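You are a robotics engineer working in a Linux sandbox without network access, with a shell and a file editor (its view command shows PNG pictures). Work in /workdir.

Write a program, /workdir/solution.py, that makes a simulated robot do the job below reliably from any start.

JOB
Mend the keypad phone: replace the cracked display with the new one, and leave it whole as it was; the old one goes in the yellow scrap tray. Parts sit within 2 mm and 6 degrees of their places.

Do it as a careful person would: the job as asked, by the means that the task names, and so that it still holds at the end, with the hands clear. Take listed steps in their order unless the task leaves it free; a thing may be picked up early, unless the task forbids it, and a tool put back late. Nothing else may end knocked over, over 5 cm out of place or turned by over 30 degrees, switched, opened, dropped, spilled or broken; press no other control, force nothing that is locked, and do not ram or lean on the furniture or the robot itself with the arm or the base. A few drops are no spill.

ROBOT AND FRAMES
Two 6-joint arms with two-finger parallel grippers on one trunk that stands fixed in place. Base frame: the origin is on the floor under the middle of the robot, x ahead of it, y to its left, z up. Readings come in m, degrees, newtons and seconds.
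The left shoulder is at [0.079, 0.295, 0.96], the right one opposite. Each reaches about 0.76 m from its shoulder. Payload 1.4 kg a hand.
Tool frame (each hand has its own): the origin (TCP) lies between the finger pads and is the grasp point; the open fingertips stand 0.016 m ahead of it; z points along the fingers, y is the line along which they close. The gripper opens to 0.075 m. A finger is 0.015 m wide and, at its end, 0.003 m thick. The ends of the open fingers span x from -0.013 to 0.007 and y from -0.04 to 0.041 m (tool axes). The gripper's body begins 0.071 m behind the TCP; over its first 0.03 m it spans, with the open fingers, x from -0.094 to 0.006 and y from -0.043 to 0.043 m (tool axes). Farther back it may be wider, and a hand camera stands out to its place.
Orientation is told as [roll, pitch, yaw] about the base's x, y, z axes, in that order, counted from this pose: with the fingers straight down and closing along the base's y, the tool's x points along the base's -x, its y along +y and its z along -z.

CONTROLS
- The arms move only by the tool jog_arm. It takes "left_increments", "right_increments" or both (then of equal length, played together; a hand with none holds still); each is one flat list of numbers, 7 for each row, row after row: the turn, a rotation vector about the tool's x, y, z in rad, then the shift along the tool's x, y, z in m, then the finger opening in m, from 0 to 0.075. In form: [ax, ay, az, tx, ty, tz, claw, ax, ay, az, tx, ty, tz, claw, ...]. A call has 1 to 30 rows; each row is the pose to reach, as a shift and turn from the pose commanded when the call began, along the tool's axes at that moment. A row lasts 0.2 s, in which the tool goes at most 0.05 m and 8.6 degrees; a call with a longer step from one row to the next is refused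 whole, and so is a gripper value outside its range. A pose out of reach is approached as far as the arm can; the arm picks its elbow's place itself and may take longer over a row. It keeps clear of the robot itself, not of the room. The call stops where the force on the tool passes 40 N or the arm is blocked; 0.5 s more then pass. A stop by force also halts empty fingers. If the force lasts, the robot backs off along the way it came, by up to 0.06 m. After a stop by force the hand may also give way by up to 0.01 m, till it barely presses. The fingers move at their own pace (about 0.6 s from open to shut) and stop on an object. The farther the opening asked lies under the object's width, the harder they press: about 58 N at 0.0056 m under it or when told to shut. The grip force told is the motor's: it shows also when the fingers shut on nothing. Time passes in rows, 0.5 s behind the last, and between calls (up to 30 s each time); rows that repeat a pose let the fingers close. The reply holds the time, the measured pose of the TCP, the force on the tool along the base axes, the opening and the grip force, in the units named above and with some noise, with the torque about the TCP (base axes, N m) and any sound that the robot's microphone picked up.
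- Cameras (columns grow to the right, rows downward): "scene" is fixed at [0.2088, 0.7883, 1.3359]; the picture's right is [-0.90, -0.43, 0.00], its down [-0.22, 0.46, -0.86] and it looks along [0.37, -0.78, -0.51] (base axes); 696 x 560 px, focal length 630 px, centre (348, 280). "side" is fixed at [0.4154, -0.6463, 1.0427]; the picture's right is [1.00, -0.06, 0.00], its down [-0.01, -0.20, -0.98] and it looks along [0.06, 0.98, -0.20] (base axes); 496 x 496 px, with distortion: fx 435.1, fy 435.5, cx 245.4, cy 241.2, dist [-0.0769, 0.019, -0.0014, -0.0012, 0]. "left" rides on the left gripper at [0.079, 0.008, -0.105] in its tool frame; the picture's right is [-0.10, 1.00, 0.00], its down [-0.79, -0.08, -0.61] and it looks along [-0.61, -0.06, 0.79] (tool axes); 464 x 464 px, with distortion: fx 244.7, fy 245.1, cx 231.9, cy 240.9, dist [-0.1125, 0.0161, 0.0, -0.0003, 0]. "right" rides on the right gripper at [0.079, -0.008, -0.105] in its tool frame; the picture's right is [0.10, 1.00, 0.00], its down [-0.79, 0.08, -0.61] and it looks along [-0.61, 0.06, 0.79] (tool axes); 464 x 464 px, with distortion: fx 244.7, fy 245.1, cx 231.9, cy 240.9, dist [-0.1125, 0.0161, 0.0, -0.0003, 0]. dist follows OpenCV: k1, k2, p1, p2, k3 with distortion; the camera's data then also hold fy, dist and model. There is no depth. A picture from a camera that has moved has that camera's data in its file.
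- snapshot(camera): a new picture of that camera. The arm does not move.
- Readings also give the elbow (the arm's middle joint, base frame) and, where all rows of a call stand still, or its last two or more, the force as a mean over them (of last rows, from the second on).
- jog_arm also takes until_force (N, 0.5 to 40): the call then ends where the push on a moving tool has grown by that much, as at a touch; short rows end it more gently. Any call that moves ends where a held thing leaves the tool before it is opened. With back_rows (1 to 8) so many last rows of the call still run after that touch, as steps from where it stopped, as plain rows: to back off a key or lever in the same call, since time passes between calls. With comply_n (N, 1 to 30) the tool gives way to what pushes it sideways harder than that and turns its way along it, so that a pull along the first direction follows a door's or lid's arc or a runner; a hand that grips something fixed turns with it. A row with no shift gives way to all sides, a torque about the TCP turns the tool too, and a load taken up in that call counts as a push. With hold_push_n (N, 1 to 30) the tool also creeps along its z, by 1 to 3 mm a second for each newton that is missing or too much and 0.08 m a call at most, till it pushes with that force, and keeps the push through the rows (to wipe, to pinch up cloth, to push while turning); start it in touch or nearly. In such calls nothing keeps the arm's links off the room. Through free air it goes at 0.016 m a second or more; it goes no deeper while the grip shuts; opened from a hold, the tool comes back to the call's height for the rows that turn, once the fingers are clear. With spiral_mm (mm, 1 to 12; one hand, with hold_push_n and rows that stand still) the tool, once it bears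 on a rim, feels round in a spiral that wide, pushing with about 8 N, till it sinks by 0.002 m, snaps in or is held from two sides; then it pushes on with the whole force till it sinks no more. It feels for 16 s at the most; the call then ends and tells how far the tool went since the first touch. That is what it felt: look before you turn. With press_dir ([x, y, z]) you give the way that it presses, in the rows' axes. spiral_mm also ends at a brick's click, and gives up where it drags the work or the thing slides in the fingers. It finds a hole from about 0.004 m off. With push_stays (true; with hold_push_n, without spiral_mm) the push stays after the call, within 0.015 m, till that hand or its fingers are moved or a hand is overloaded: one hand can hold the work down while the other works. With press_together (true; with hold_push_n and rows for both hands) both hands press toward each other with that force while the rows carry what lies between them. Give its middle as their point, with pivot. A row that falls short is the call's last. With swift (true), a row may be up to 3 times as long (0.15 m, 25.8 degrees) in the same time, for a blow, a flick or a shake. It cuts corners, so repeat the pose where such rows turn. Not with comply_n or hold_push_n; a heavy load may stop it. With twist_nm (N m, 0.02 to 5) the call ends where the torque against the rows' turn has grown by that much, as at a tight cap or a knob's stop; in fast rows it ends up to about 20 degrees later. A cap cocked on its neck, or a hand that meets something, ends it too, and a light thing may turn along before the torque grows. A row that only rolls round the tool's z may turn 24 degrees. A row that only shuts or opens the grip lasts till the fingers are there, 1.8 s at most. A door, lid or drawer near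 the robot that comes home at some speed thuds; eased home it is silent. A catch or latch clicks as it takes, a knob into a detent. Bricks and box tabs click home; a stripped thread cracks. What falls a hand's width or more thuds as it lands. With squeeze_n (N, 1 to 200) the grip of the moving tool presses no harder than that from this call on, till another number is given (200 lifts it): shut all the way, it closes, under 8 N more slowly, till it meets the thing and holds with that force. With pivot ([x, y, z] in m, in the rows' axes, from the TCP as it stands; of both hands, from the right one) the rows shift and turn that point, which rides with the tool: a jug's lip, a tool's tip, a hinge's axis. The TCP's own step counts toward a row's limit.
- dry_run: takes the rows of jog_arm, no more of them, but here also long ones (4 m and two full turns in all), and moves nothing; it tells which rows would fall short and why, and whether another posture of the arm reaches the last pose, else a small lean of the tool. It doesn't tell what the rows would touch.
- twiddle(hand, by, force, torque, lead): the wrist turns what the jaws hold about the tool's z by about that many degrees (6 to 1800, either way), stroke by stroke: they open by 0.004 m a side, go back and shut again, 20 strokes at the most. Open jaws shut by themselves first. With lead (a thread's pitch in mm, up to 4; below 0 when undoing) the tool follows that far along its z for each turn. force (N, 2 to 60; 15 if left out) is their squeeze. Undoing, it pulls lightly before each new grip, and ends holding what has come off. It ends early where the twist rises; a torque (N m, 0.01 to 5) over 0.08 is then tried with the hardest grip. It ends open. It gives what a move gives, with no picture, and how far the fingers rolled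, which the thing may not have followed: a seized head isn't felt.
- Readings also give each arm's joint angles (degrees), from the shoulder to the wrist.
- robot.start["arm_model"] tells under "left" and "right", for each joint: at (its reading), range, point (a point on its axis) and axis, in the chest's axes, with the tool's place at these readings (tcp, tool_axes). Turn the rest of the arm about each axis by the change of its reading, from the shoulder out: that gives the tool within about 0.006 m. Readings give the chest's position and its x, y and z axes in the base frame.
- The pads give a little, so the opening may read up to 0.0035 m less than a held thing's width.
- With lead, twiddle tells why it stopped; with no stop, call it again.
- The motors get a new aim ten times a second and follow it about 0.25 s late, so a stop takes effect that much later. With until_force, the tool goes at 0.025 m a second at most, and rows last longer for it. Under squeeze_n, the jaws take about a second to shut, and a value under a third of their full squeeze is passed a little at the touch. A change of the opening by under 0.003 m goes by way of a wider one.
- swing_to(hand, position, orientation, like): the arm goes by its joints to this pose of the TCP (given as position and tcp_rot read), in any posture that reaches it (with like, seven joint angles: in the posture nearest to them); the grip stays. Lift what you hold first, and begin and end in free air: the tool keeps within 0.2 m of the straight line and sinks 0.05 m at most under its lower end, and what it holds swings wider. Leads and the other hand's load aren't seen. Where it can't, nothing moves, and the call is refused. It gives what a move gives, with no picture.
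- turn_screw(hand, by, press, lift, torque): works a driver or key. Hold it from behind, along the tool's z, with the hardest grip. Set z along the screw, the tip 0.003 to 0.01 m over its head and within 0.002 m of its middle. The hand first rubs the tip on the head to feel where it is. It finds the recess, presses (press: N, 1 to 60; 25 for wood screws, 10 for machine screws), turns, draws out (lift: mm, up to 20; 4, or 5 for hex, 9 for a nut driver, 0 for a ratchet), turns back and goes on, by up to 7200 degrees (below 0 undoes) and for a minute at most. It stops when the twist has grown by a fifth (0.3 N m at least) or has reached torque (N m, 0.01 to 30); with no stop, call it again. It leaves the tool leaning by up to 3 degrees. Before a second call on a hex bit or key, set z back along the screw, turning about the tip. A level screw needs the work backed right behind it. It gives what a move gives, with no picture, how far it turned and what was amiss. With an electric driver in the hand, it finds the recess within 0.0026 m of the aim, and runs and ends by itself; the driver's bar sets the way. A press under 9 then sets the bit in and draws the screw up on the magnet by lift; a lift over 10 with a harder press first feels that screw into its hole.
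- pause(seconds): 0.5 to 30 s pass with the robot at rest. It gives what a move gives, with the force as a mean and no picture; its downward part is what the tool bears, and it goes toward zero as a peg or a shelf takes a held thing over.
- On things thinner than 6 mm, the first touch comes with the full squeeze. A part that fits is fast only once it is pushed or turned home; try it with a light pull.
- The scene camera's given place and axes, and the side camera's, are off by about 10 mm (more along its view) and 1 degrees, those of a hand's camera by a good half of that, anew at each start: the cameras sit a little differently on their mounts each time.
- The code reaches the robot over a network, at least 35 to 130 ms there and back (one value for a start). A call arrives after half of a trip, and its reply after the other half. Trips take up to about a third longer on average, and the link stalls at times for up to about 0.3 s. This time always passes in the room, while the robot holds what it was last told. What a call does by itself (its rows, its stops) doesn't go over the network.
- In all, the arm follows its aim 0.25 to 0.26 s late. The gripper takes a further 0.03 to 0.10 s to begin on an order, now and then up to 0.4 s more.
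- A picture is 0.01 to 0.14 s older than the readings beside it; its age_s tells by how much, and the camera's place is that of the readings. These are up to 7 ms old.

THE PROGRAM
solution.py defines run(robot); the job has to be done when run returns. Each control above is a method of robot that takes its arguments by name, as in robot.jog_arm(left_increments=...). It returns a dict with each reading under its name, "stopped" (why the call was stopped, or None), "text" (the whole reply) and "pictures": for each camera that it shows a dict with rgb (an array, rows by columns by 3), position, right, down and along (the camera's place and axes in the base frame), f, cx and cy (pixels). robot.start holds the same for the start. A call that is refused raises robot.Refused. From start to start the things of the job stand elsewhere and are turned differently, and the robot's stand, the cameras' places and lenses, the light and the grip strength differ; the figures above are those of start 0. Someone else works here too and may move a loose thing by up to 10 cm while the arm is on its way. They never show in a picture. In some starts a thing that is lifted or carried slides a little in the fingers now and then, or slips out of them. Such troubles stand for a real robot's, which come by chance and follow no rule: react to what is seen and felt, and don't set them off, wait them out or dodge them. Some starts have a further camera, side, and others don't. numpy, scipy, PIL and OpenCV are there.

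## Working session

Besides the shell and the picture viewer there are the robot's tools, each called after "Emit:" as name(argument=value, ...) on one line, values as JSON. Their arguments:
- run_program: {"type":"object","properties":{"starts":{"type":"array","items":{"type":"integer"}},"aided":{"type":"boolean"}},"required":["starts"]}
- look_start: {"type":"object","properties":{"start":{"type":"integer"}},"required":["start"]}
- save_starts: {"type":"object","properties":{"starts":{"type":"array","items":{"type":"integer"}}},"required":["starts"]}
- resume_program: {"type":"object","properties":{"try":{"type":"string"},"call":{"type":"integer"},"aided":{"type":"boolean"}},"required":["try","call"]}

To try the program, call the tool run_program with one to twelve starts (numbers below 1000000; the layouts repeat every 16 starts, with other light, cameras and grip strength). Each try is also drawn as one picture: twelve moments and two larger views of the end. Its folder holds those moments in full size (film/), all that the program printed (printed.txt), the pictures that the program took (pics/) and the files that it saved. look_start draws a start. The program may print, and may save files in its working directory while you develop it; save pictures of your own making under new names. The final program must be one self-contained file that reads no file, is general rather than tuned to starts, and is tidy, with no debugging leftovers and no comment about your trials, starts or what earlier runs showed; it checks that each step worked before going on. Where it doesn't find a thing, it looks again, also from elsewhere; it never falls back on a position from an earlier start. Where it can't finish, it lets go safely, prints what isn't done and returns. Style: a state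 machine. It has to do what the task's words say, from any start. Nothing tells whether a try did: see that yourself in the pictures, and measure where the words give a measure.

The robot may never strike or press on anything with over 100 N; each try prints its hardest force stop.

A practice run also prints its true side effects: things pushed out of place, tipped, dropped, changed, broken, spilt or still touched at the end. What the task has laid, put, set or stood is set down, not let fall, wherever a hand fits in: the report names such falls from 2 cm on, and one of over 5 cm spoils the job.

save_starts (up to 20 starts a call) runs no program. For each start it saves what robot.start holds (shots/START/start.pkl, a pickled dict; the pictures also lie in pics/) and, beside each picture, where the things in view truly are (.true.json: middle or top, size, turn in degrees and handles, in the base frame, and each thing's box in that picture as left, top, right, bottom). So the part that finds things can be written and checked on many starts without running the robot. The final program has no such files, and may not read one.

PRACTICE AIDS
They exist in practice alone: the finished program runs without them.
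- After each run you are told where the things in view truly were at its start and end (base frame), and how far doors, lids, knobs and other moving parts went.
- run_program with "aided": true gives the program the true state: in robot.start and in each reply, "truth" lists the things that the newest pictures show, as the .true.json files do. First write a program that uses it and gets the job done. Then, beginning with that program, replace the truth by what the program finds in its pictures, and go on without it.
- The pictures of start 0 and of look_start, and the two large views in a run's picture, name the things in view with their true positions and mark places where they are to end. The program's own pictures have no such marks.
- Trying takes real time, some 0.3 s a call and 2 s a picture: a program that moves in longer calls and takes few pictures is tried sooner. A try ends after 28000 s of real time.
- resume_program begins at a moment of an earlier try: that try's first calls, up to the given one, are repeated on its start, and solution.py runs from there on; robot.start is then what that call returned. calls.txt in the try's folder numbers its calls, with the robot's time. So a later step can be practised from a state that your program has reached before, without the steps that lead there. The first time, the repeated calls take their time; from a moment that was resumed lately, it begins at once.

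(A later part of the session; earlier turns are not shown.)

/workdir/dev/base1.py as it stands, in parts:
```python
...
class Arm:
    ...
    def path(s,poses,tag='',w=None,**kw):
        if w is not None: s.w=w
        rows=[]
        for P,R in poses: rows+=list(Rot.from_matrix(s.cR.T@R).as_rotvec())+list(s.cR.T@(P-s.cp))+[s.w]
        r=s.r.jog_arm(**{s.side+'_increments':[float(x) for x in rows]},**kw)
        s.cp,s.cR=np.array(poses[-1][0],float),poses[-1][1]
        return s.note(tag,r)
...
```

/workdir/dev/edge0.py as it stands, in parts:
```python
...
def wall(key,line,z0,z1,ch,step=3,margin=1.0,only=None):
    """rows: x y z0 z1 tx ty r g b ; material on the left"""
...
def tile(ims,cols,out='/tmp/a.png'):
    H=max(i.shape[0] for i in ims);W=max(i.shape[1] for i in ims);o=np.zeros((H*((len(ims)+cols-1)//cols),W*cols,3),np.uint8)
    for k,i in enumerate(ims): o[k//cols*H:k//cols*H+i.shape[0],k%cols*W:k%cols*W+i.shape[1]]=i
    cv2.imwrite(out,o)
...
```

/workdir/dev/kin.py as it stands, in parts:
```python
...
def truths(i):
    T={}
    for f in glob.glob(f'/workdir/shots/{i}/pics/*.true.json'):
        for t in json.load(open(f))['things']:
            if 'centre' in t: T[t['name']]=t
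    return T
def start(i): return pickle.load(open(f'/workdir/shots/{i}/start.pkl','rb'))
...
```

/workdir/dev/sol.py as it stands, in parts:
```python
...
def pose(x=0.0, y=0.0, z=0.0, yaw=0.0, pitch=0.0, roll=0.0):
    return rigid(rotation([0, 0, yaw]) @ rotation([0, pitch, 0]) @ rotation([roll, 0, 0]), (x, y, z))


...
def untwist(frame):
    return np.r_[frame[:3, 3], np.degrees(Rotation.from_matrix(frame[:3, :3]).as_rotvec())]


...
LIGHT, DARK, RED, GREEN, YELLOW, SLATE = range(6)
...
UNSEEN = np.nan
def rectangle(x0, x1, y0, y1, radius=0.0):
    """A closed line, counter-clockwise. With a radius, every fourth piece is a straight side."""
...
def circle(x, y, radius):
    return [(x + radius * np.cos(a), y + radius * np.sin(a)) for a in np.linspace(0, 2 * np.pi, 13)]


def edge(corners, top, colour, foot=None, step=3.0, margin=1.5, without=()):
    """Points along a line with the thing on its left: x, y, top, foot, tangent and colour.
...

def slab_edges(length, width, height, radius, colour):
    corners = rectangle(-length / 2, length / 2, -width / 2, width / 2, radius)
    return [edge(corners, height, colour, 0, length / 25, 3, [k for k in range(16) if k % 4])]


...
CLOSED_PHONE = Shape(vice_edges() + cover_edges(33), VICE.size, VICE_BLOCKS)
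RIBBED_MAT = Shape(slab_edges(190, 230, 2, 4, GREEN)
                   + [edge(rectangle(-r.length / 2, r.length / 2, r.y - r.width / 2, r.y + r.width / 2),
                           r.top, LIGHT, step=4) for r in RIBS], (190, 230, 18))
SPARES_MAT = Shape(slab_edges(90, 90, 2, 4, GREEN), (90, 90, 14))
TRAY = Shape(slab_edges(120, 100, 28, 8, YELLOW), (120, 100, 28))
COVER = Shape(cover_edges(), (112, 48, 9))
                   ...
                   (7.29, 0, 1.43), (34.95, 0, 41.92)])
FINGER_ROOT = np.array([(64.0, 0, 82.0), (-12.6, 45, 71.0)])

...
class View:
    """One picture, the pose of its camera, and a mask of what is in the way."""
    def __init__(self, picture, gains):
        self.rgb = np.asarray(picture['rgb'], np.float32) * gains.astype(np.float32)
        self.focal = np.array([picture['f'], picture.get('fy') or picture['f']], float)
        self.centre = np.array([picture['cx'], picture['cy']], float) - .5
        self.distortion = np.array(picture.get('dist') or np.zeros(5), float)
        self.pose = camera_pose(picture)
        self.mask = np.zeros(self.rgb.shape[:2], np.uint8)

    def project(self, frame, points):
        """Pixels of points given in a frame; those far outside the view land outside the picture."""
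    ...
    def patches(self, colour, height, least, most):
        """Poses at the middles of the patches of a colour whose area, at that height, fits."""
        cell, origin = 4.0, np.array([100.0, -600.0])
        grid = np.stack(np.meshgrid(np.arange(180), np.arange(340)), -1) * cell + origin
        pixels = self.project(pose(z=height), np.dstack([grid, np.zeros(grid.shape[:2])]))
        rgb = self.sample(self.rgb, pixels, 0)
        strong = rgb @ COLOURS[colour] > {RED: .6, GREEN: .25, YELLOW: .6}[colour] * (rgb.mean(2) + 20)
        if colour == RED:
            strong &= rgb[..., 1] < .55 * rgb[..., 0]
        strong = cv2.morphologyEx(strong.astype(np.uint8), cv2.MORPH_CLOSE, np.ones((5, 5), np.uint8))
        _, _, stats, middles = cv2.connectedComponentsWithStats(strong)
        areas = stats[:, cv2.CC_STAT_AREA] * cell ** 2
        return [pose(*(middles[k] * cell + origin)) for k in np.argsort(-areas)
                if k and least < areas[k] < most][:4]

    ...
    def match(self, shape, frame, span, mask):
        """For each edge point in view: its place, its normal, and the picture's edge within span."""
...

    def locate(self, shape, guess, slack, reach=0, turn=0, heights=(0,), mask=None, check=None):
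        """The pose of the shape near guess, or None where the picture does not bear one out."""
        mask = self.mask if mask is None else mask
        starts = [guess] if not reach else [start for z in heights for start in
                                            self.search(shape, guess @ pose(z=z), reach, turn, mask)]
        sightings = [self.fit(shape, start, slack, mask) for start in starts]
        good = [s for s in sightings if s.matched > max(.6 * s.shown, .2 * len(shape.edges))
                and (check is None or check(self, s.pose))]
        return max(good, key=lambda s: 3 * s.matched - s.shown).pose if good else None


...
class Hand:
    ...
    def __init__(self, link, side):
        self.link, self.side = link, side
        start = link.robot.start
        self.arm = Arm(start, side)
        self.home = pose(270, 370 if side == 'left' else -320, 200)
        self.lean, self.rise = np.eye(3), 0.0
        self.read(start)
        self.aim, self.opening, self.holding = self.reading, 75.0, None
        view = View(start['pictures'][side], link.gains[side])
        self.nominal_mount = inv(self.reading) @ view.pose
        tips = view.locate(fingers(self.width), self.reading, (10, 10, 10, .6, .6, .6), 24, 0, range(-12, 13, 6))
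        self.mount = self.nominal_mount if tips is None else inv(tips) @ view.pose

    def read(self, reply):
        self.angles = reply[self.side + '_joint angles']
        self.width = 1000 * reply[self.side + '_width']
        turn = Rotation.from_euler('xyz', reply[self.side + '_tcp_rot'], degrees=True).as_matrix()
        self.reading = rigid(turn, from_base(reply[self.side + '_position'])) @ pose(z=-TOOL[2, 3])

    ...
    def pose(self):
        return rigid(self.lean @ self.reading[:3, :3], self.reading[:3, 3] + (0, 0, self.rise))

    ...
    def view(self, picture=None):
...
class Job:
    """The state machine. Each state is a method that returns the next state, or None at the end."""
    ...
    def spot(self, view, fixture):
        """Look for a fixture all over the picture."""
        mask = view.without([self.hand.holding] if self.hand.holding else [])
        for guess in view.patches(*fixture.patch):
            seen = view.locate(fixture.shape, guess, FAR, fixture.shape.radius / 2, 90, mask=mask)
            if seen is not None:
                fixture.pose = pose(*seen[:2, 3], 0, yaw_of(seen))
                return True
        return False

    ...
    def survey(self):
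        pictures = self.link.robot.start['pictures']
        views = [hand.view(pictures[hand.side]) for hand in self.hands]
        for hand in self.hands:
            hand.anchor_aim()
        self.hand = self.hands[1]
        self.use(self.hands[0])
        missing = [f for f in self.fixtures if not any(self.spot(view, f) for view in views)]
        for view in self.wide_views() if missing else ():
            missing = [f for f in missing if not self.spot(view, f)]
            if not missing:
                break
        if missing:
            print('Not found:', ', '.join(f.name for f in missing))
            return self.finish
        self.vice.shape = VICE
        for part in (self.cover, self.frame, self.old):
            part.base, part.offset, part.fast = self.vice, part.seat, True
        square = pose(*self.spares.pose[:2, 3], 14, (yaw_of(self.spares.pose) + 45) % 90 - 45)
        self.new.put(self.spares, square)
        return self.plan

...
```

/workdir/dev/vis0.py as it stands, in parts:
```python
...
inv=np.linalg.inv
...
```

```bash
        for x, y in ((0, 0), (0, 110), (0, -110), (-90, 0), (70, 0)):
            centre = pose(x, y) @ last
            outlooks = [pose(centre[0, 3] - back, centre[1, 3], 110, 0, -tilt)
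                        for back, tilt in ((0, 0), (30, 10), (60, 20), (110, 25))]
            choices = [(h, o) for o in outlooks for h in (self.hand, *self.hands) if h.reaches(o)]
            if not choices:
                continue
            self.use(choices[0][0])
            self.hand.opening = 75
            self.travel(choices[0][1])
            view, _ = self.look(25)
            fast, part.fast = part.fast, False
            if self.see_part(view, FALLEN, 120, 180, (0, 13, 26, 38), centre):
                error = self.seat_error()
                if fast and norm(error[:3]) < 3 and norm(error[3:]) < 5:
                    part.base, part.offset, part.fast = self.vice, part.seat, True
                return self.plan
            part.fast = fast
        print(f'The {part.name} is not to be found.')
        return self.finish

    def finish(self):
        """Put down what is still held and take the hand away."""
        hand = self.hand
        if hand.holding:
            for _ in range(12):
                height = hand.pose[2, 3]
                hand.press(6)
                if hand.pose[2, 3] > height - 1.5:
                    break
            self.let_go()
        self.withdraw()
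        return None


def run(robot):
    Job(robot).run()
E
python3 -c "
import sys;sys.path.insert(0,'dev')
import sol,numpy as np
G=sol.twist(np.r_[2,0,-1.7,0,-4.86,0])
P=[(6,13.2,-38),(6,5.71,-14.79),(5.5,2.84,16),(5.5,0,16),(-7.96,0,16),(-38.95,0,-22),(-70,0,-60),(6,45,-55)]
print(sol.apply(sol.TOOL@G,P).round(2))"
```

```text
rubber keypad {'centre': [0.418, 0.2, 0.78], 'size': [0.036, 0.046, 0.007], 'yaw': -90.0, 'tilt': 0, 'foot_top_z': [0.776, 0.783]}
new display {'centre': [0.35, -0.022, 0.756], 'size': [0.034, 0.036, 0.004], 'yaw': -69.0, 'tilt': 0, 'foot_top_z': [0.754, 0.758]}
steel display frame {'centre': [0.44, 0.2, 0.777], 'size': [0.04, 0.1, 0.005], 'yaw': -90.0, 'tilt': 0, 'foot_top_z': [0.775, 0.78]}
red front cover {'centre': [0.44, 0.2, 0.777], 'size': [0.048, 0.112, 0.009], 'yaw': -90.0, 'tilt': 0, 'foot_top_z': [0.773, 0.782]}
cracked display {'centre': [0.466, 0.2, 0.777], 'size': [0.034, 0.036, 0.004], 'yaw': -90.0, 'tilt': 0, 'foot_top_z': [0.775, 0.779]}
green spares mat {'centre': [0.35, -0.022, 0.747], 'size': [0.09, 0.09, 0.014], 'yaw': -69.0, 'tilt': 0, 'foot_top_z': [0.74, 0.754]}
green ribbed mat {'centre': [0.383, 0.407, 0.749], 'size': [0.23, 0.19, 0.018], 'yaw': -78.0, 'tilt': 0, 'foot_top_z': [0.74, 0.758]}
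yellow scrap tray {'centre': [0.492, -0.028, 0.754], 'size': [0.12, 0.1, 0.028], 'yaw': -109.0, 'tilt': 0, 'foot_top_z': [0.74, 0.768]}
['stopped', 'text', 'time_s', 'left_position', 'left_tcp_rot', 'left_wrist_force', 'left_ft_torque', 'left_width', 'left_gripper_force', 'left_joint angles', 'left_elbow', 'right_position', 'right_tcp_rot', 'right_wrist_force', 'right_ft_torque', 'right_width', 'right_gripper_force', 'right_joint angles', 'right_elbow', 'chest position', 'chest axes', 'pictures', 'arm_model']
dict_keys(['position', 'right', 'down', 'along', 'f', 'cx', 'cy', 'fy', 'dist', 'model', 'age_s', 'rgb'])
[[-11.2   13.2   54.06]
 [ -9.23   5.71  30.93]
 [ -6.12   2.84   0.29]
 [ -6.12   0.     0.29]
 [  7.29   0.     1.43]
 [ 34.95   0.    41.92]
 [ 62.67   0.    82.41]
 [-12.64  45.    70.99]]
```

```bash
cd /workdir; sed -i 's/TRAY = Shape(slab_edges(120, 100, 28, 8, YELLOW), (120, 100, 28))/TRAY = Shape(slab_edges(100, 120, 28, 8, YELLOW), (100, 120, 28))/; s/FINGER_ROOT = np.array(\[(64.0, 0, 82.0)/FINGER_ROOT = np.array([(62.7, 0, 82.4)/' dev/sol.py
cat > dev/t1.py <<'E'
import sys,time,io,contextlib;sys.path.insert(0,'dev')
from sol import *
import sol
from kin import start,truths
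np.set_printoptions(precision=1,suppress=True,linewidth=200)
class Fake:
    class Refused(Exception):pass
    def __init__(s,i): s.start=start(i)
def tp(t): return pose(*(1000*np.array(t['centre'][:2])),0,t['yaw']+90)
LAST=[]
of=View.fit
def fit(s,*a):
    r=of(s,*a);LAST.append(r);return r
View.fit=fit
NAMES=['red front cover','green ribbed mat','green spares mat','yellow scrap tray']
if __name__=='__main__':
  for i in (range(16) if len(sys.argv)<2 else map(int,sys.argv[1:])):
    t=time.time();LAST.clear();J=Job(Fake(i));T=truths(i)
    print(i,'cal',[untwist(inv(h.nominal_mount)@h.mount)[:3] for h in J.hands],max(s.matched for s in LAST[:15]),max(s.matched for s in LAST[15:]),round(time.time()-t,1))
    P=J.link.robot.start['pictures']
    for cam in('left','right','scene','side'):
        if cam not in P:continue
        t=time.time();v=J.hands[cam=='right'].view(P[cam]) if cam in('left','right') else View(P[cam],J.link.gains[cam]);o=[]
        for f,n in zip(J.fixtures,NAMES):
            LAST.clear();ok=J.spot(v,f);b=max(LAST,key=lambda s:3*s.matched-s.shown) if LAST else None
            e=untwist(inv(tp(T[n]))@b.pose) if b else np.zeros(6)
            o.append(('+' if ok else '-')+(f'{b.matched}/{b.shown}({e[0]:.0f},{e[1]:.0f},{e[2]:.0f};{e[5]:.0f})' if b else ''))
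        print('   ',cam.ljust(5),*[s.ljust(28) for s in o],round(time.time()-t,1))
E
python3 dev/t1.py 0 1 2 3
```

```text
Traceback (most recent call last):
  File "/workdir/dev/t1.py", line 18, in <module>
    t=time.time();LAST.clear();J=Job(Fake(i));T=truths(i)
                                 ~~~^^^^^^^^^
  File "/workdir/dev/sol.py", line 658, in __init__
    self.hands = [Hand(self.link, 'left'), Hand(self.link, 'right')]
                  ~~~~^^^^^^^^^^^^^^^^^^^
  File "/workdir/dev/sol.py", line 480, in __init__
    view = View(start['pictures'][side], link.gains[side])
  File "/workdir/dev/sol.py", line 250, in __init__
    self.distortion = np.array(picture.get('dist') or np.zeros(5), float)
                               ^^^^^^^^^^^^^^^^^^^^^^^^^^^^^^^^^^
ValueError: The truth value of an array with more than one element is ambiguous. Use a.any() or a.all()
```

```bash
cd /workdir; sed -i "s/picture.get('dist') or np.zeros(5)/picture.get('dist', np.zeros(5))/; s/picture.get('fy') or picture\['f'\]/picture.get('fy', picture['f'])/" dev/sol.py; wc -l dev/sol.py; python3 dev/t1.py 0 1 2 3
```

```text
1056 dev/sol.pyTraceback (most recent call last):
  File "/workdir/dev/t1.py", line 19, in <module>
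    print(i,'cal',[untwist(inv(h.nominal_mount)@h.mount)[:3] for h in J.hands],max(s.matched for s in LAST[:15]),max(s.matched for s in LAST[15:]),round(time.time()-t,1))
                                                                                                                 ~~~^^^^^^^^^^^^^^^^^^^^^^^^^^^^^^
ValueError: max() iterable argument is empty
```

```bash
cd /workdir; sed -i 's/max(s.matched for s in LAST\[:15\]),max(s.matched for s in LAST\[15:\])/[s.matched for s in LAST]/' dev/t1.py; python3 dev/t1.py 0 1 2 3
```

```text
0 cal [array([ 0.5,  3.7, -7. ]), array([-0.2, -8.4, -5. ])] [91, 91, 92, 91, 65, 90, 90, 90, 90, 90] 2.1
    left  +277/314(-4,-14,-3;-4)       +121/123(19,-8,-14;-2)       +88/88(-20,-3,-3;-94)        +23/26(-4,-12,-0;-5)         0.9
    right -                            +113/158(22,22,-3;-1)        +88/88(2,3,-1;-92)           +73/90(-1,2,-1;-1)           0.5
    scene +202/257(-13,5,7;-0)         +121/131(-14,6,12;-0)        +88/88(-12,-7,-1;-90)        +72/90(-0,-33,-18;-0)        1.2
    side  +179/236(-7,9,14;-0)         +156/248(-4,29,13;-1)        +77/88(4,21,9;-90)           +71/90(5,30,2;0)             0.8
1 cal [array([-1.6,  0.4,  4.3]), array([ 3.4,  5.7, 12.8])] [92, 92, 92, 92, 92, 50, 51, 90, 90, 90] 2.0
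    left  +246/323(-2,10,-10;2)        +199/233(-14,6,0;1)          +88/88(-3,3,-7;1)            +31/34(18,10,-1;92)          0.9
    right -                            +59/88(42,28,2;-5)           +71/71(8,5,4;-5)             +76/90(33,-2,-10;-1)         0.5
    scene +234/278(5,-12,-8;-0)        +201/248(9,-6,-14;-1)        +88/88(5,-5,-10;89)          +90/90(6,-13,-3;-1)          1.0
    side  +173/220(2,7,1;0)            +122/132(-4,7,5;0)           +88/88(15,-7,-7;-0)          +75/90(22,-11,-10;1)         1.2
2 cal [array([-5.9, -4.4,  8.3]), array([-1. ,  0.6, -2. ])] [27, 92, 92, 92, 92, 92, 92, 92, 92, 92] 1.9
    left  +211/259(16,-4,2;3)          +218/248(5,-4,2;3)           +80/80(26,-2,2;92)           +83/90(45,-26,-16;-1)        0.9
    right +242/284(-9,4,6;-1)          -                            +88/88(-11,4,6;-1)           +71/90(-9,6,-4;-0)           0.7
    scene +207/274(17,18,15;1)         +179/248(2,25,17;-0)         +88/88(6,25,3;0)             +90/90(17,24,2;1)            1.2
    side  +156/217(4,-20,3;0)          -116/248(14,-16,0;-0)        +58/88(12,3,-6;89)           +70/90(20,8,-13;-1)          0.9
3 cal [array([-6.8,  2.7,  0.7]), array([0.2, 2.8, 0.4])] [90, 90, 90, 90, 90, 92, 92, 92, 92, 91] 2.1
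    left  -                            +208/241(-15,7,-5;4)         +88/88(10,-5,-1;-86)         +42/49(34,14,-8;7)           0.6
    right -                            +111/131(12,0,-11;-2)        +88/88(-4,-5,-0;-91)         +73/90(5,-8,-6;-1)           0.5
    scene +209/273(-12,-4,19;-0)       +80/83(-13,-4,14;-0)         +88/88(-23,-21,12;-90)       +74/90(8,-45,-2;-0)          1.5
    side  +156/217(-14,-16,-9;2)       -97/248(-21,-27,-6;0)        +87/88(-3,1,-15;1)           +59/90(9,-22,-1;94)          0.9
```

```bash
cd /workdir; python3 dev/t1.py 4 5 6 7 8 9 10 11 12 13 14 15 | cut -c1-140; cat > /tmp/t.py <<'E'
import sys;sys.path.insert(0,'dev')
from t1 import *
for i in range(16):
    J=Job(Fake(i));T=truths(i);P=J.link.robot.start['pictures'];v=J.hands[0].view(P['left'])
    c=v.project(tp(T['red front cover']),[0,0,40]).round().astype(int);px=v.rgb[c[1]-45:c[1]+45,c[0]-45:c[0]+45].reshape(-1,3);r=px@COLOURS[RED];k=r>.7*r.max()
    print(i,np.median(px[k],0),J.link.gains['left'],end=' | ')
    c=v.project(tp(T['yellow scrap tray']),[0,0,14]).round().astype(int);px=v.rgb[c[1]-45:c[1]+45,max(0,c[0]-45):c[0]+45].reshape(-1,3);r=px@COLOURS[YELLOW];k=r>.7*r.max();print(np.median(px[k],0))
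E
python3 /tmp/t.py
```

```text
4 cal [array([-1.6,  0.9, -4.1]), array([ 1. ,  2.7, -6. ])] [92, 92, 92, 92, 92, 92, 92, 92, 92, 92] 1.9
    left  +234/267(16,-20,17;3)        +199/230(12,-19,-4;3)        +88/88(26,-26,25;-86)        +24/24(69,-47,2;7)           0.9
    right -                            +103/146(-16,-1,-9;1)        +88/88(-7,-1,-5;-88)         +78/90(-37,-7,11;-89)        0.6
    scene +172/257(6,-22,8;-0)         -                            +87/88(8,-20,8;-90)          +80/90(26,10,-32;2)          0.8
    side  +136/216(-3,-25,-0;5)        +153/248(13,4,-8;-1)         +80/88(6,-13,-1;-1)          +80/90(-10,-15,-1;-88)       0.8
5 cal [array([ -6.7,  -1.2, -12.7]), array([-3.3, -0.1, 18.8])] [92, 92, 92, 92, 25, 34, 49, 50, 83, 85] 2.1
    left  -                            +108/117(20,-18,-8;-3)       +88/88(-16,-13,5;-93)        +31/37(-8,-25,3;-2)          0.6
    right -                            +66/78(35,28,11;-2)          +88/88(14,5,7;-93)           +79/90(38,-15,-1;-6)         0.6
    scene +206/258(-18,9,16;1)         +175/248(-24,8,14;1)         +88/88(-10,13,11;1)          +72/90(6,25,-0;1)            1.3
    side  +180/230(3,0,-1;-0)          +144/177(9,-2,0;-1)          +82/88(6,-11,-5;-0)          +70/90(7,-16,-9;-0)          1.4
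6 cal [array([-6.4, -3.7, -8.1]), array([-5. , -0.1, -0.2])] [87, 87, 87, 87, 87, 90, 90, 91, 90, 91] 2.3
    left  +282/327(-2,7,-9;0)          +205/240(-1,9,2;-0)          +88/88(-0,6,-8;-90)          +42/42(23,0,-22;-0)          1.0
    right +114/149(-6,-3,5;-1)         +77/112(5,11,-6;0)           +86/86(1,1,-0;-89)           +68/78(4,6,-8;1)             1.0
    scene +232/284(2,12,0;0)           +78/78(6,9,2;0)              +88/88(6,-1,-8;-90)          +68/90(17,-19,-31;0)         1.7
    side  +163/228(4,-3,-3;-1)         -133/248(18,14,-14;-0)       +88/88(12,1,-8;-90)          +72/90(13,15,-13;1)          1.0
7 cal [array([ 1.5, -4.8,  1. ]), array([ 6.7,  1.6, -7.5])] [45, 90, 90, 90, 90, 92, 92, 92, 92, 44] 2.7
    left  +274/327(8,-16,4;-1)         +215/241(12,-16,-2;-2)       +88/88(-0,-15,7;-92)         +29/29(20,-31,-1;-1)         1.1
    right -                            +129/154(2,-0,-15;-1)        +88/88(-6,-8,-4;-91)         +75/90(-7,-9,-10;-1)         0.7
    scene +211/268(-2,12,-1;1)         -119/248(3,25,-13;1)         +88/88(1,15,-2;-90)          +68/90(21,42,-37;3)          1.7
    side  +171/236(3,-15,-4;-0)        +107/122(-5,-8,3;0)          +79/88(12,-31,-8;-90)        +71/90(11,-35,-13;0)         1.7
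8 cal [array([ 4.6,  4.8, 18.9]), array([-1. ,  3.4,  3.5])] [34, 39, 56, 86, 86, 90, 89, 90, 89, 89] 2.8
    left  +226/268(15,-4,9;0)          +143/149(16,3,3;1)           +88/88(12,-14,7;-90)         -19/33(55,-62,-0;2)          1.1
    right +227/263(-4,6,7;1)           +60/83(-9,14,2;1)            +88/88(5,5,1;-89)            +73/90(15,12,1;1)            0.9
    scene +215/265(18,3,-8;1)          +161/184(10,7,-5;2)          +83/88(19,-13,-9;-89)        -                            1.6
    side  +162/229(-2,-12,2;0)         +153/248(2,-8,1;0)           +79/88(-1,0,-1;-0)           +71/90(5,9,-6;-1)            1.0
9 cal [array([ 3.3, -1.4, -2.4]), array([-0.3,  1.9, -2.9])] [88, 88, 88, 88, 88, 90, 90, 90, 90, 90] 2.0
    left  +259/327(-7,-1,-10;-1)       +198/236(-3,3,-2;-2)         +88/88(-14,-6,-2;-1)         +32/38(9,-8,-0;89)           1.1
    right -                            +114/153(13,1,-12;-1)        +85/85(3,-2,-3;90)           +74/90(9,-5,-7;0)            0.6
    scene +251/284(12,11,7;1)          +206/209(12,4,4;1)           +88/88(16,7,-1;1)            -23/90(9,58,-2;97)           1.8
    side  +140/216(-9,-8,1;0)          -79/248(-19,6,1;-85)         +60/88(-3,9,-1;0)            +84/90(4,13,-6;0)            1.3
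10 cal [array([-0.6,  3.3,  5.7]), array([7.6, 0.7, 2.7])] [62, 87, 87, 87, 87, 91, 91, 91, 91, 91] 2.7
    left  +115/140(23,-3,11;1)         +119/146(16,7,10;1)          +88/88(22,-4,5;1)            -18/22(58,-63,1;2)           1.0
    right -                            +177/230(2,-2,4;-2)          +88/88(-10,0,-2;-2)          +73/90(-10,-5,-10;-1)        0.8
    scene +226/269(-7,30,11;0)         +210/248(-24,34,6;0)         +88/88(-9,37,1;-89)          +84/90(4,57,-24;-1)          1.0
    side  +167/228(3,-13,-2;1)         +170/248(7,4,-10;-1)         +81/88(6,9,-10;0)            +65/90(1,-11,-3;-3)          0.7
11 cal [array([-9.3, -0.2,  9. ]), array([-0.5, -1.8,  0.5])] [51, 92, 92, 92, 92, 48, 84, 84, 84, 84] 2.0
    left  +281/327(11,-10,11;-1)       +148/157(22,1,5;-1)          +84/84(8,-11,8;-92)          -                            0.7
    right -                            +116/173(5,13,11;-0)         +88/88(8,6,8;-90)            +75/90(23,5,9;-1)            0.5
    scene +252/284(-15,-13,4;-0)       -119/248(-8,-2,-14;-1)       +88/88(-13,-0,-5;-91)        +71/90(-7,6,-20;-1)          1.1
    side  +152/216(-1,11,2;1)          -142/248(-6,14,1;0)          +86/88(4,13,3;-89)           +74/90(20,26,-7;1)           0.9
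12 cal [array([-2.5,  3.4, -7.9]), array([-1.3, -7.4, -4.3])] [89, 87, 87, 87, 28, 88, 88, 88, 88, 88] 2.0
    left  +170/224(10,8,1;0)           +228/246(9,8,3;1)            +88/88(9,6,-9;90)            +90/90(-19,12,-13;-179)      0.9
    right -                            +96/121(9,-1,-12;-2)         +88/88(1,-6,-3;-2)           +83/83(0,13,-11;179)         0.5
    scene +246/295(7,-20,-8;0)         -                            +77/88(11,-12,-12;90)        +90/90(-10,11,-22;-180)      0.9
    side  +160/218(-5,-6,7;0)          -112/248(2,11,-2;0)          +80/88(-1,0,4;-90)           +90/90(-23,-18,-9;-179)      0.8
13 cal [array([-2.4, -2.8,  1.9]), array([ 3. ,  1.4, -1.5])] [92, 92, 92, 92, 92, 91, 92, 91, 91, 92] 2.0
    left  +180/221(-8,1,-5;-2)         +189/229(3,1,-1;-2)          +71/71(-17,4,-6;-92)         +39/57(-12,-7,-9;-4)         0.9
    right -                            +138/176(-10,8,-17;2)        +83/83(-1,-6,0;-88)          +73/90(6,5,-12;3)            0.6
    scene +232/295(-4,17,9;-0)         -107/248(2,20,9;-1)          +88/88(-2,19,6;-90)          +90/90(-10,13,11;-0)         1.1
    side  +164/219(-1,8,2;-1)          +149/248(15,27,-7;0)         +88/88(6,15,-3;-89)          +72/90(6,41,-16;-0)          0.9
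14 cal [array([  0.3,   1.3, -10.1]), array([-0.9, -2.1,  2.4])] [92, 91, 92, 92, 40, 91, 91, 91, 91, 91] 2.0
    left  +278/314(-7,-7,-5;-2)        +166/199(2,-6,-7;-2)         +88/88(-13,0,-3;-92)         +27/30(-0,-1,-1;-1)          1.0
    right -                            +110/149(-1,-4,-25;-1)       +88/88(-15,-7,-6;-91)        +73/90(-14,-13,-14;-1)       0.5
    scene +211/256(5,-4,-15;-0)        +188/248(-0,-12,-13;-0)      +88/88(6,-1,-18;-90)         +72/90(12,6,-30;-0)          1.1
    side  +175/219(-8,8,-4;-1)         +162/192(-0,-3,-10;-0)       +83/88(-2,-4,-9;-90)         +70/90(1,-12,-14;-1)         1.5
15 cal [array([-1.8,  0.8, -3.3]), array([-7.7,  2. , -3.5])] [86, 86, 86, 86, 86, 82, 82, 82, 82, 48] 1.9
    left  +263/297(1,-22,7;0)          +206/225(3,-22,-10;1)        +88/88(-9,-22,11;-90)        +63/69(60,-51,-28;-1)        0.9
    right +150/190(6,12,8;3)           +133/166(-2,19,3;3)          +88/88(15,-2,2;-86)          +77/90(22,24,3;5)            0.8
    scene +190/242(2,-11,16;0)         +164/248(6,3,7;1)            +86/88(1,-6,13;0)            +90/90(7,2,9;-0)             1.2
    side  +154/215(-12,4,-4;-1)        +131/173(4,-12,-10;-1)       -                            -51/90(-48,3,1;93)           0.9
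0 [179.9  78.8  84.3] [1.1 1.2 1.3] | [213.5 177.3  66.7]
1 [188.1  79.1  82.2] [1.  1.1 1.3] | [215.8 179.   60.6]
2 [196.9  83.3  89.1] [1.  1.  1.2] | [193.9 159.5  56.3]
3 [178.3  80.1  86.1] [0.9 1.  1.1] | [199.9 166.9  62.6]
4 [186.7  78.5  83.4] [1.1 1.1 1.3] | [212.1 177.5  68. ]
5 [170.1  71.9  77.1] [1.2 1.2 1.4] | [206.4 170.5  60. ]
6 [195.6  81.4  86.4] [1.1 1.2 1.3] | [235.  199.4  77.1]
7 [195.6  85.   91.6] [1.1 1.2 1.4] | [217.  181.7  72.4]
8 [187.9  82.1  85.6] [1.  1.1 1.3] | [200.4 161.9  54.9]
9 [187.8  76.7  81.4] [1.1 1.2 1.4] | [221.3 184.7  66.5]
10 [184.3  78.   82.6] [1.  1.1 1.3] | [184.8 150.4  57.7]
11 [183.6  80.6  85.3] [1.1 1.1 1.2] | [186.8 153.5  57.2]
12 [197.8  85.3  89.8] [1.  1.1 1.3] | [218.3 180.3  62.5]
13 [184.4  75.1  79.2] [1.1 1.2 1.3] | [212.5 175.9  60.7]
14 [184.6  82.7  87.4] [0.9 0.9 1.1] | [206.2 172.9  68. ]
15 [190.   83.3  89.4] [1.2 1.3 1.6] | [222.7 183.5  65.5]
```

```bash
cd /workdir; cat > dev/ov.py <<'E'
import sys;sys.path.insert(0,'dev')
from sol import *
from edge0 import tile
def draw(v,items,sc=3,crop=None,mask=None,pad=12):
    im=cv2.resize(np.clip(v.rgb,0,255).astype(np.uint8)[:,:,::-1],None,fx=sc,fy=sc,interpolation=cv2.INTER_CUBIC);allp=[]
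    mask=v.mask if mask is None else mask
    cs,_=cv2.findContours(cv2.resize(mask,None,fx=sc,fy=sc,interpolation=0),cv2.RETR_LIST,cv2.CHAIN_APPROX_SIMPLE);cv2.drawContours(im,cs,-1,(255,128,0),1)
    for shape,T,*mk in items:
        P,n,px,off=v.match(shape,T,2,mk[0] if mk else v.mask);allp.append(px)
        for p,o in zip(px,off): cv2.circle(im,tuple(np.round(((p+.5)*sc-.5)*16).astype(int)),18,(0,255,0) if abs(o)<.8 else (0,255,255) if np.isfinite(o) else (255,0,255),-1,cv2.LINE_AA,4)
    if crop is None and allp and len(np.vstack(allp)): a=np.vstack(allp);crop=np.r_[np.maximum(a.min(0)-pad,0),a.max(0)+pad]
    return im[int(crop[1]*sc):int(crop[3]*sc),int(crop[0]*sc):int(crop[2]*sc)] if crop is not None else im
E
cat > /tmp/t.py <<'E'
import sys;sys.path.insert(0,'dev')
from t1 import *
from ov import draw,tile
ims=[]
for i,cam in((6,'scene'),(7,'scene'),(14,'scene'),(12,'scene'),(2,'left'),(12,'left'),(2,'right'),(9,'side')):
    J=Job(Fake(i));P=J.link.robot.start['pictures'];v=J.hands[cam=='right'].view(P[cam]) if cam in('left','right') else View(P[cam],J.link.gains[cam])
    LAST.clear();J.spot(v,J.tray);b=max(LAST,key=lambda s:3*s.matched-s.shown);ims.append(draw(v,[(TRAY,b.pose)],3))
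tile(ims,4)
E
python3 /tmp/t.py
```

```text
(no output)
```

View /tmp/a.png

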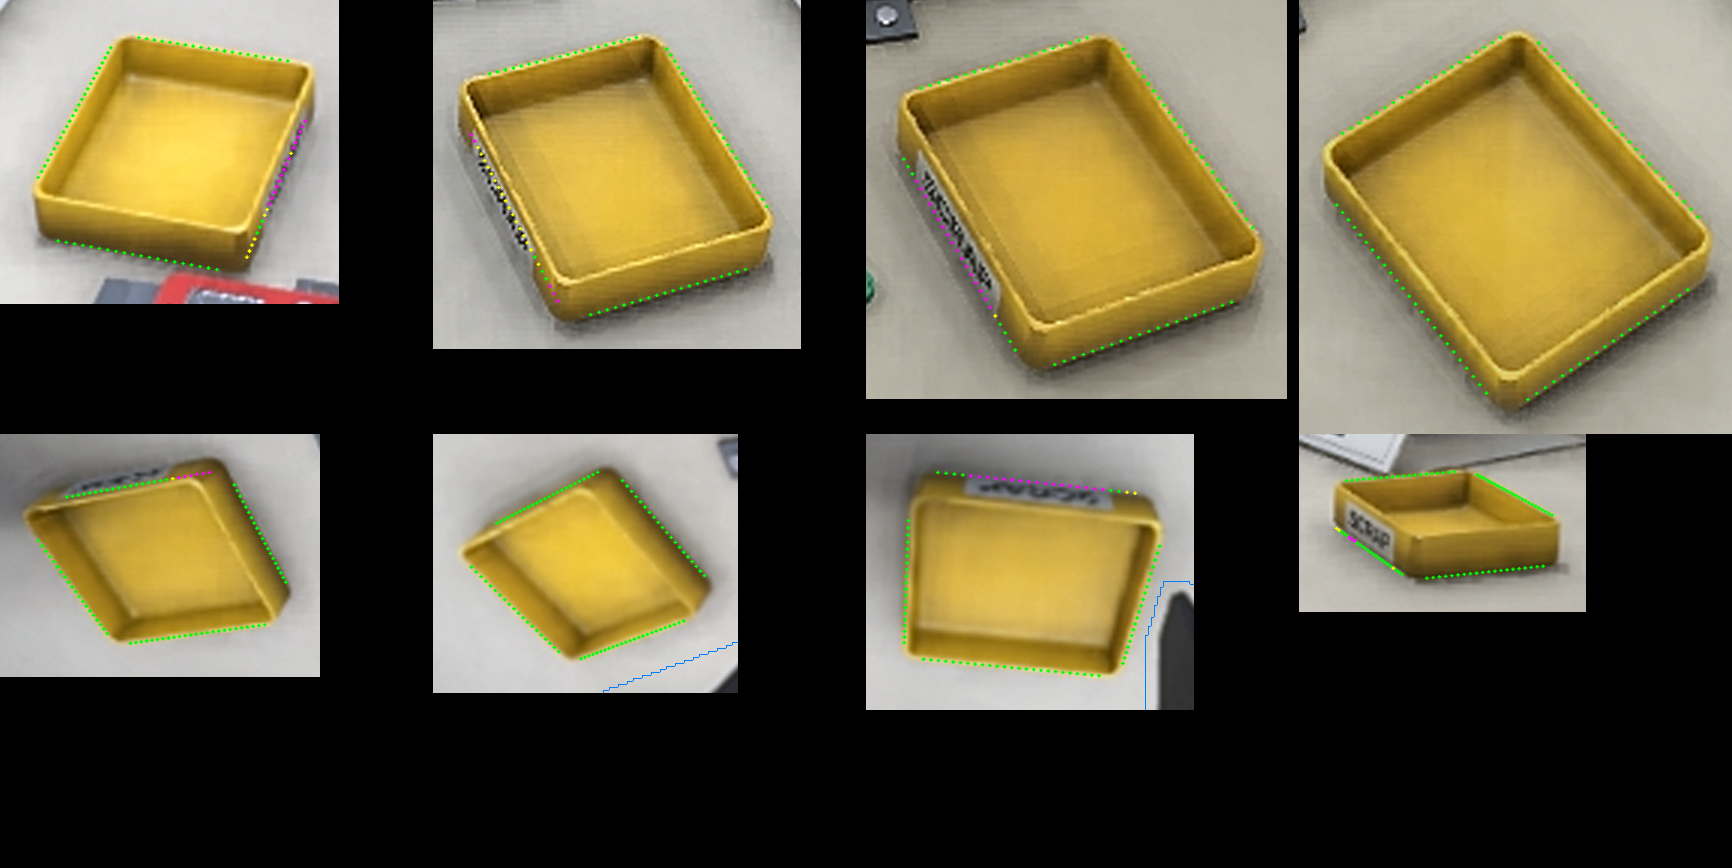

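```bash
cd /workdir; python3 - <<'E'
s=open('dev/sol.py').read()
s=s.replace('''def slab_edges(length, width, height, radius, colour):
    corners = rectangle(-length / 2, length / 2, -width / 2, width / 2, radius)
    return [edge(corners, height, colour, 0, length / 25, 3, [k for k in range(16) if k % 4])]
''','''def mat_edges(length, width):
    return [edge(rectangle(-length / 2, length / 2, -width / 2, width / 2), 2, GREEN, 0, length / 25, 7)]


def tray_edges():
    """A label may cover the middle of a long wall."""
    pieces = [([(-42, -60), (42, -60)], 0, 3.5), ([(50, -53), (50, -39)], 0, 1.5),
              ([(50, -39), (50, 39)], UNSEEN, 4), ([(50, 39), (50, 53)], 0, 1.5)]
    return [edge(sign * np.array(ends), 28, YELLOW, foot, step) for ends, foot, step in pieces for sign in (1, -1)]
''')
s=s.replace('slab_edges(190, 230, 2, 4, GREEN)','mat_edges(190, 230)').replace('slab_edges(90, 90, 2, 4, GREEN)','mat_edges(90, 90)').replace('slab_edges(100, 120, 28, 8, YELLOW)','tray_edges()')
s=s.replace('{RED: .6, GREEN: .25, YELLOW: .6}','{RED: .45, GREEN: .25, YELLOW: .6}').replace('rgb[..., 1] < .55 * rgb[..., 0]','rgb[..., 1] < .62 * rgb[..., 0]')
s=s.replace('24, 0, range(-12, 13, 6))','24, 0, range(-24, 25, 8))')
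s=s.replace('''heights=(0,), mask=None, check=None):
        """The pose of the shape near guess, or None where the picture does not bear one out."""''','''heights=(0,), mask=None, check=None, share=.2):
        """The pose of the shape near guess, or None where not even that share of its edges is found."""''')
s=s.replace('.2 * len(shape.edges))','share * len(shape.edges))')
s=s.replace('fixture.shape.radius / 2, 90, mask=mask)','fixture.shape.radius / 2, 90, mask=mask, share=.4)')
s=s.replace('''        views = [hand.view(pictures[hand.side]) for hand in self.hands]
''','''        views = [hand.view(pictures[hand.side]) for hand in self.hands]
        views.append(View(pictures['scene'], self.link.gains['scene']))
''')
open('dev/sol.py','w').write(s)
E
python3 dev/t1.py | grep -v side | cut -c1-130 | awk '{ if ($2=="cal") print $1,$2,$3,$4,$5,$6,$7,$8,$9,$10; else print }'
```

```text
0 cal [array([ 0.5, 3.7, -7. ]), array([-0.2, -8.4, -5.
    left  +277/314(-4,-14,-3;-4)       +122/123(19,-8,-14;-2)       +88/88(-20,-3,-3;-94)        -31/34(6,-24,-1;-96)         0.9
    right -                            +114/159(24,24,-4;-1)        +88/88(2,3,-1;-92)           +99/99(-0,2,-1;-1)           0.5
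    scene +202/257(-13,5,7;-0)         +121/131(-14,6,12;-0)        +88/88(-12,-7,-1;-90)        +91/99(-4,-24,-12;-0)        1.3
1 cal [array([-1.6, 0.4, 4.3]), array([ 3.4, 5.7, 12.8])] [46,
    left  +247/323(-2,10,-10;2)        +200/233(-14,6,0;1)          +88/88(-3,3,-7;1)            -39/41(16,12,2;-87)          1.1
    right -                            -59/88(42,28,2;-5)           +71/71(8,5,4;-5)             +99/99(18,-3,-4;-4)          0.5
    scene +231/276(5,-12,-8;-0)        +201/248(9,-6,-14;-1)        +88/88(5,-5,-10;89)          +118/118(6,-12,-4;-1)        1.3
2 cal [array([-5.8, -4.5, 8.2]), array([-1. , 0.6, -2. ])]
    left  +212/259(16,-5,2;3)          +219/248(5,-4,2;3)           +80/80(25,-2,2;2)            +94/99(30,-11,-0;2)          1.3
    right +242/284(-9,4,6;-1)          -                            +88/88(-11,4,6;-1)           +99/99(-9,5,-4;-1)           1.0
    scene +207/274(17,17,15;1)         +179/248(2,25,17;-0)         +88/88(6,25,3;0)             +109/118(18,18,11;1)         1.8
3 cal [array([-6.8, 2.7, 0.7]), array([0.2, 2.8, 0.4])] [45, 90,
    left  +258/309(-4,7,-4;4)          +209/241(-15,7,-5;4)         +88/88(10,-5,-1;-86)         +66/66(21,7,-17;4)           1.0
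    right -                            +111/131(12,0,-11;-2)        +88/88(-4,-5,-0;-91)         +98/98(5,-8,-6;-1)           0.6
    scene +210/273(-12,-4,19;-0)       -80/83(-13,-4,14;-0)         +88/88(-23,-21,12;-90)       +96/99(3,-35,5;-0)           1.4
4 cal [array([-1.6, 1. , -4.1]), array([ 1. , 2.7,
    left  +234/267(16,-20,17;3)        +199/230(12,-19,-4;3)        +88/88(26,-26,25;-86)        -33/33(84,-61,-2;-85)        1.1
    right -110/133(-15,-0,-4;1)        +103/146(-16,-1,-9;1)        +88/88(-7,-1,-5;-88)         +99/99(-6,2,-9;1)            1.1
    scene +172/257(6,-23,8;-0)         -                            +87/88(8,-20,8;-90)          +96/99(13,-11,-6;-0)         1.1
5 cal [array([ -6.7, -1.2, -12.7]), array([-3.3, -0.1, 18.8])] [46,
    left  +253/291(-5,-19,2;-3)        +108/117(20,-18,-8;-3)       +88/88(-16,-13,5;-93)        -38/39(-19,-30,-1;-5)        1.0
    right -                            -66/78(35,28,11;-2)          +88/88(14,5,7;-93)           +95/95(21,-11,5;-3)          0.8
    scene +205/258(-18,8,16;1)         +175/248(-24,8,14;1)         +88/88(-10,13,11;1)          +99/99(7,25,-0;1)            1.3
6 cal [array([-6.4, -3.7, -8.1]), array([-5. , -0.1, -0.2])] [54,
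    left  +282/327(-2,7,-9;0)          +205/240(-1,9,2;-0)          +88/88(-0,6,-7;-90)          -44/46(6,14,14;-89)          1.2
    right -117/148(-7,-3,6;-1)         -77/112(5,11,-6;0)           +86/86(1,1,-0;-89)           +83/83(4,6,-7;1)             1.0
    scene +232/284(2,12,0;0)           -78/78(6,9,2;0)              +88/88(6,-1,-8;-90)          +95/99(10,-4,-16;1)          1.9
7 cal [array([ 1.5, -4.8, 1. ]), array([ 6.7, 1.6,
    left  +274/327(8,-16,4;-1)         +215/241(12,-16,-2;-2)       +88/88(-0,-15,7;-92)         -37/37(30,-42,-2;-92)        1.3
    right -122/160(-7,-11,-6;-1)       +129/154(2,-1,-14;-1)        +88/88(-6,-8,-4;-91)         +99/99(-7,-9,-10;-1)         1.6
    scene +212/268(-2,12,-1;1)         -119/248(3,25,-13;1)         +88/88(1,15,-2;-90)          +99/99(10,25,-15;1)          1.6
8 cal [array([ 4.6, 4.7, 18.9]), array([-1. , 3.4, 3.5])]
    left  +226/268(15,-5,9;0)          +143/149(16,3,3;1)           +88/88(12,-14,7;-90)         -9/36(9,-22,-3;35)           1.3
    right +226/263(-4,6,7;1)           -60/83(-9,14,2;1)            +88/88(5,5,1;-89)            +99/99(4,12,5;2)             1.0
    scene +215/265(18,3,-8;1)          +161/184(10,7,-5;2)          +83/88(19,-13,-9;-89)        -                            1.4
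9 cal [array([ 3.3, -1.4, -2.4]), array([-0.3, 2. , -2.9])]
    left  +256/327(-7,-1,-10;-2)       +198/236(-3,2,-2;-2)         +88/88(-14,-6,-2;-1)         -41/47(8,-6,2;91)            1.4
    right -                            +114/153(13,1,-12;-1)        +85/85(3,-2,-3;-0)           +99/99(9,-5,-7;0)            0.7
    scene +251/284(12,11,7;1)          +206/209(12,4,4;1)           +88/88(16,7,-1;1)            -30/99(9,58,-2;98)           1.6
10 cal [array([-0.6, 3.3, 5.7]), array([7.6, 0.7, 2.7])] [35, 41,
    left  -116/139(23,-2,11;1)         +120/146(16,7,10;1)          +88/88(22,-4,5;1)            -20/48(26,-45,-0;38)         1.0
    right -114/148(-9,-8,3;-3)         +177/230(2,-2,4;-2)          +88/88(-10,0,-2;-2)          +99/99(-10,-5,-10;-1)        1.0
    scene +226/269(-7,30,11;0)         +210/248(-24,34,6;0)         +88/88(-9,37,1;-89)          +91/99(0,48,-12;-0)          1.1
11 cal [array([-9.3, -0.2, 9. ]), array([-0.5, -1.8, 0.5])] [37,
    left  +281/327(11,-10,11;-1)       +149/158(22,1,5;-1)          +84/84(8,-11,8;-92)          -                            0.9
    right -                            +116/173(5,13,11;-0)         +88/88(8,6,8;-90)            +99/99(9,5,11;-1)            0.5
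    scene +251/284(-15,-13,4;-0)       -119/248(-8,-2,-14;-1)       +88/88(-13,-0,-5;-91)        +99/99(-5,8,-24;-1)          1.0
12 cal [array([-2.5, 3.4, -8. ]), array([-1.3, -7.5, -4.3])] [88,
    left  +171/224(10,8,1;1)           +228/246(9,8,3;1)            +88/88(9,6,-9;90)            +99/99(-18,11,-12;-179)      0.9
    right -                            -96/121(10,-1,-12;-2)        +88/88(1,-6,-3;-2)           +90/90(0,13,-11;179)         0.5
    scene +245/295(7,-20,-8;0)         -                            +77/88(11,-12,-12;90)        +99/99(-10,11,-22;-180)      1.0
13 cal [array([-2.5, -2.8, 1.9]), array([ 2.8, 1.5, -1.6])] [46,
    left  +180/221(-8,1,-5;-2)         +189/229(3,1,-1;-2)          +71/71(-17,4,-6;-92)         +57/57(-5,-10,-15;-3)        1.2
    right -132/161(-10,-4,-4;2)        +138/176(-10,8,-17;2)        +83/83(-1,-6,0;-88)          +99/99(6,5,-13;3)            1.1
    scene +232/295(-4,18,8;-0)         -107/248(2,20,9;-1)          +88/88(-2,19,6;-90)          +118/118(-10,13,11;-0)       1.0
14 cal [array([ 0.3, 1.3, -10.1]), array([-0.9, -2.1, 2.4])] [92,
    left  +278/314(-7,-7,-5;-2)        +166/199(2,-6,-7;-2)         +88/88(-13,0,-3;-92)         -36/38(10,-13,-3;-93)        1.0
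    right -                            +109/149(-2,-4,-25;-1)       +88/88(-15,-7,-7;-91)        +99/99(-13,-13,-15;-1)       0.6
    scene +211/256(4,-5,-15;-0)        +188/248(-0,-12,-13;-0)      +88/88(6,-1,-18;-90)         +99/99(12,7,-31;-0)          1.1
15 cal [array([-1.8, 0.8, -3.3]), array([-7.7, 2. , -3.5])] [51,
    left  +262/297(1,-22,8;0)          +206/225(3,-22,-10;1)        +88/88(-9,-22,11;-90)        +64/64(19,-27,6;-0)          1.4
    right +149/190(6,12,8;3)           +133/166(-2,19,3;3)          +88/88(15,-2,2;-86)          +99/99(15,22,7;3)            1.6
    scene +190/242(2,-11,16;0)         +164/248(6,3,7;1)            +86/88(1,-6,13;0)            +107/118(7,-2,12;-0)         1.4
```

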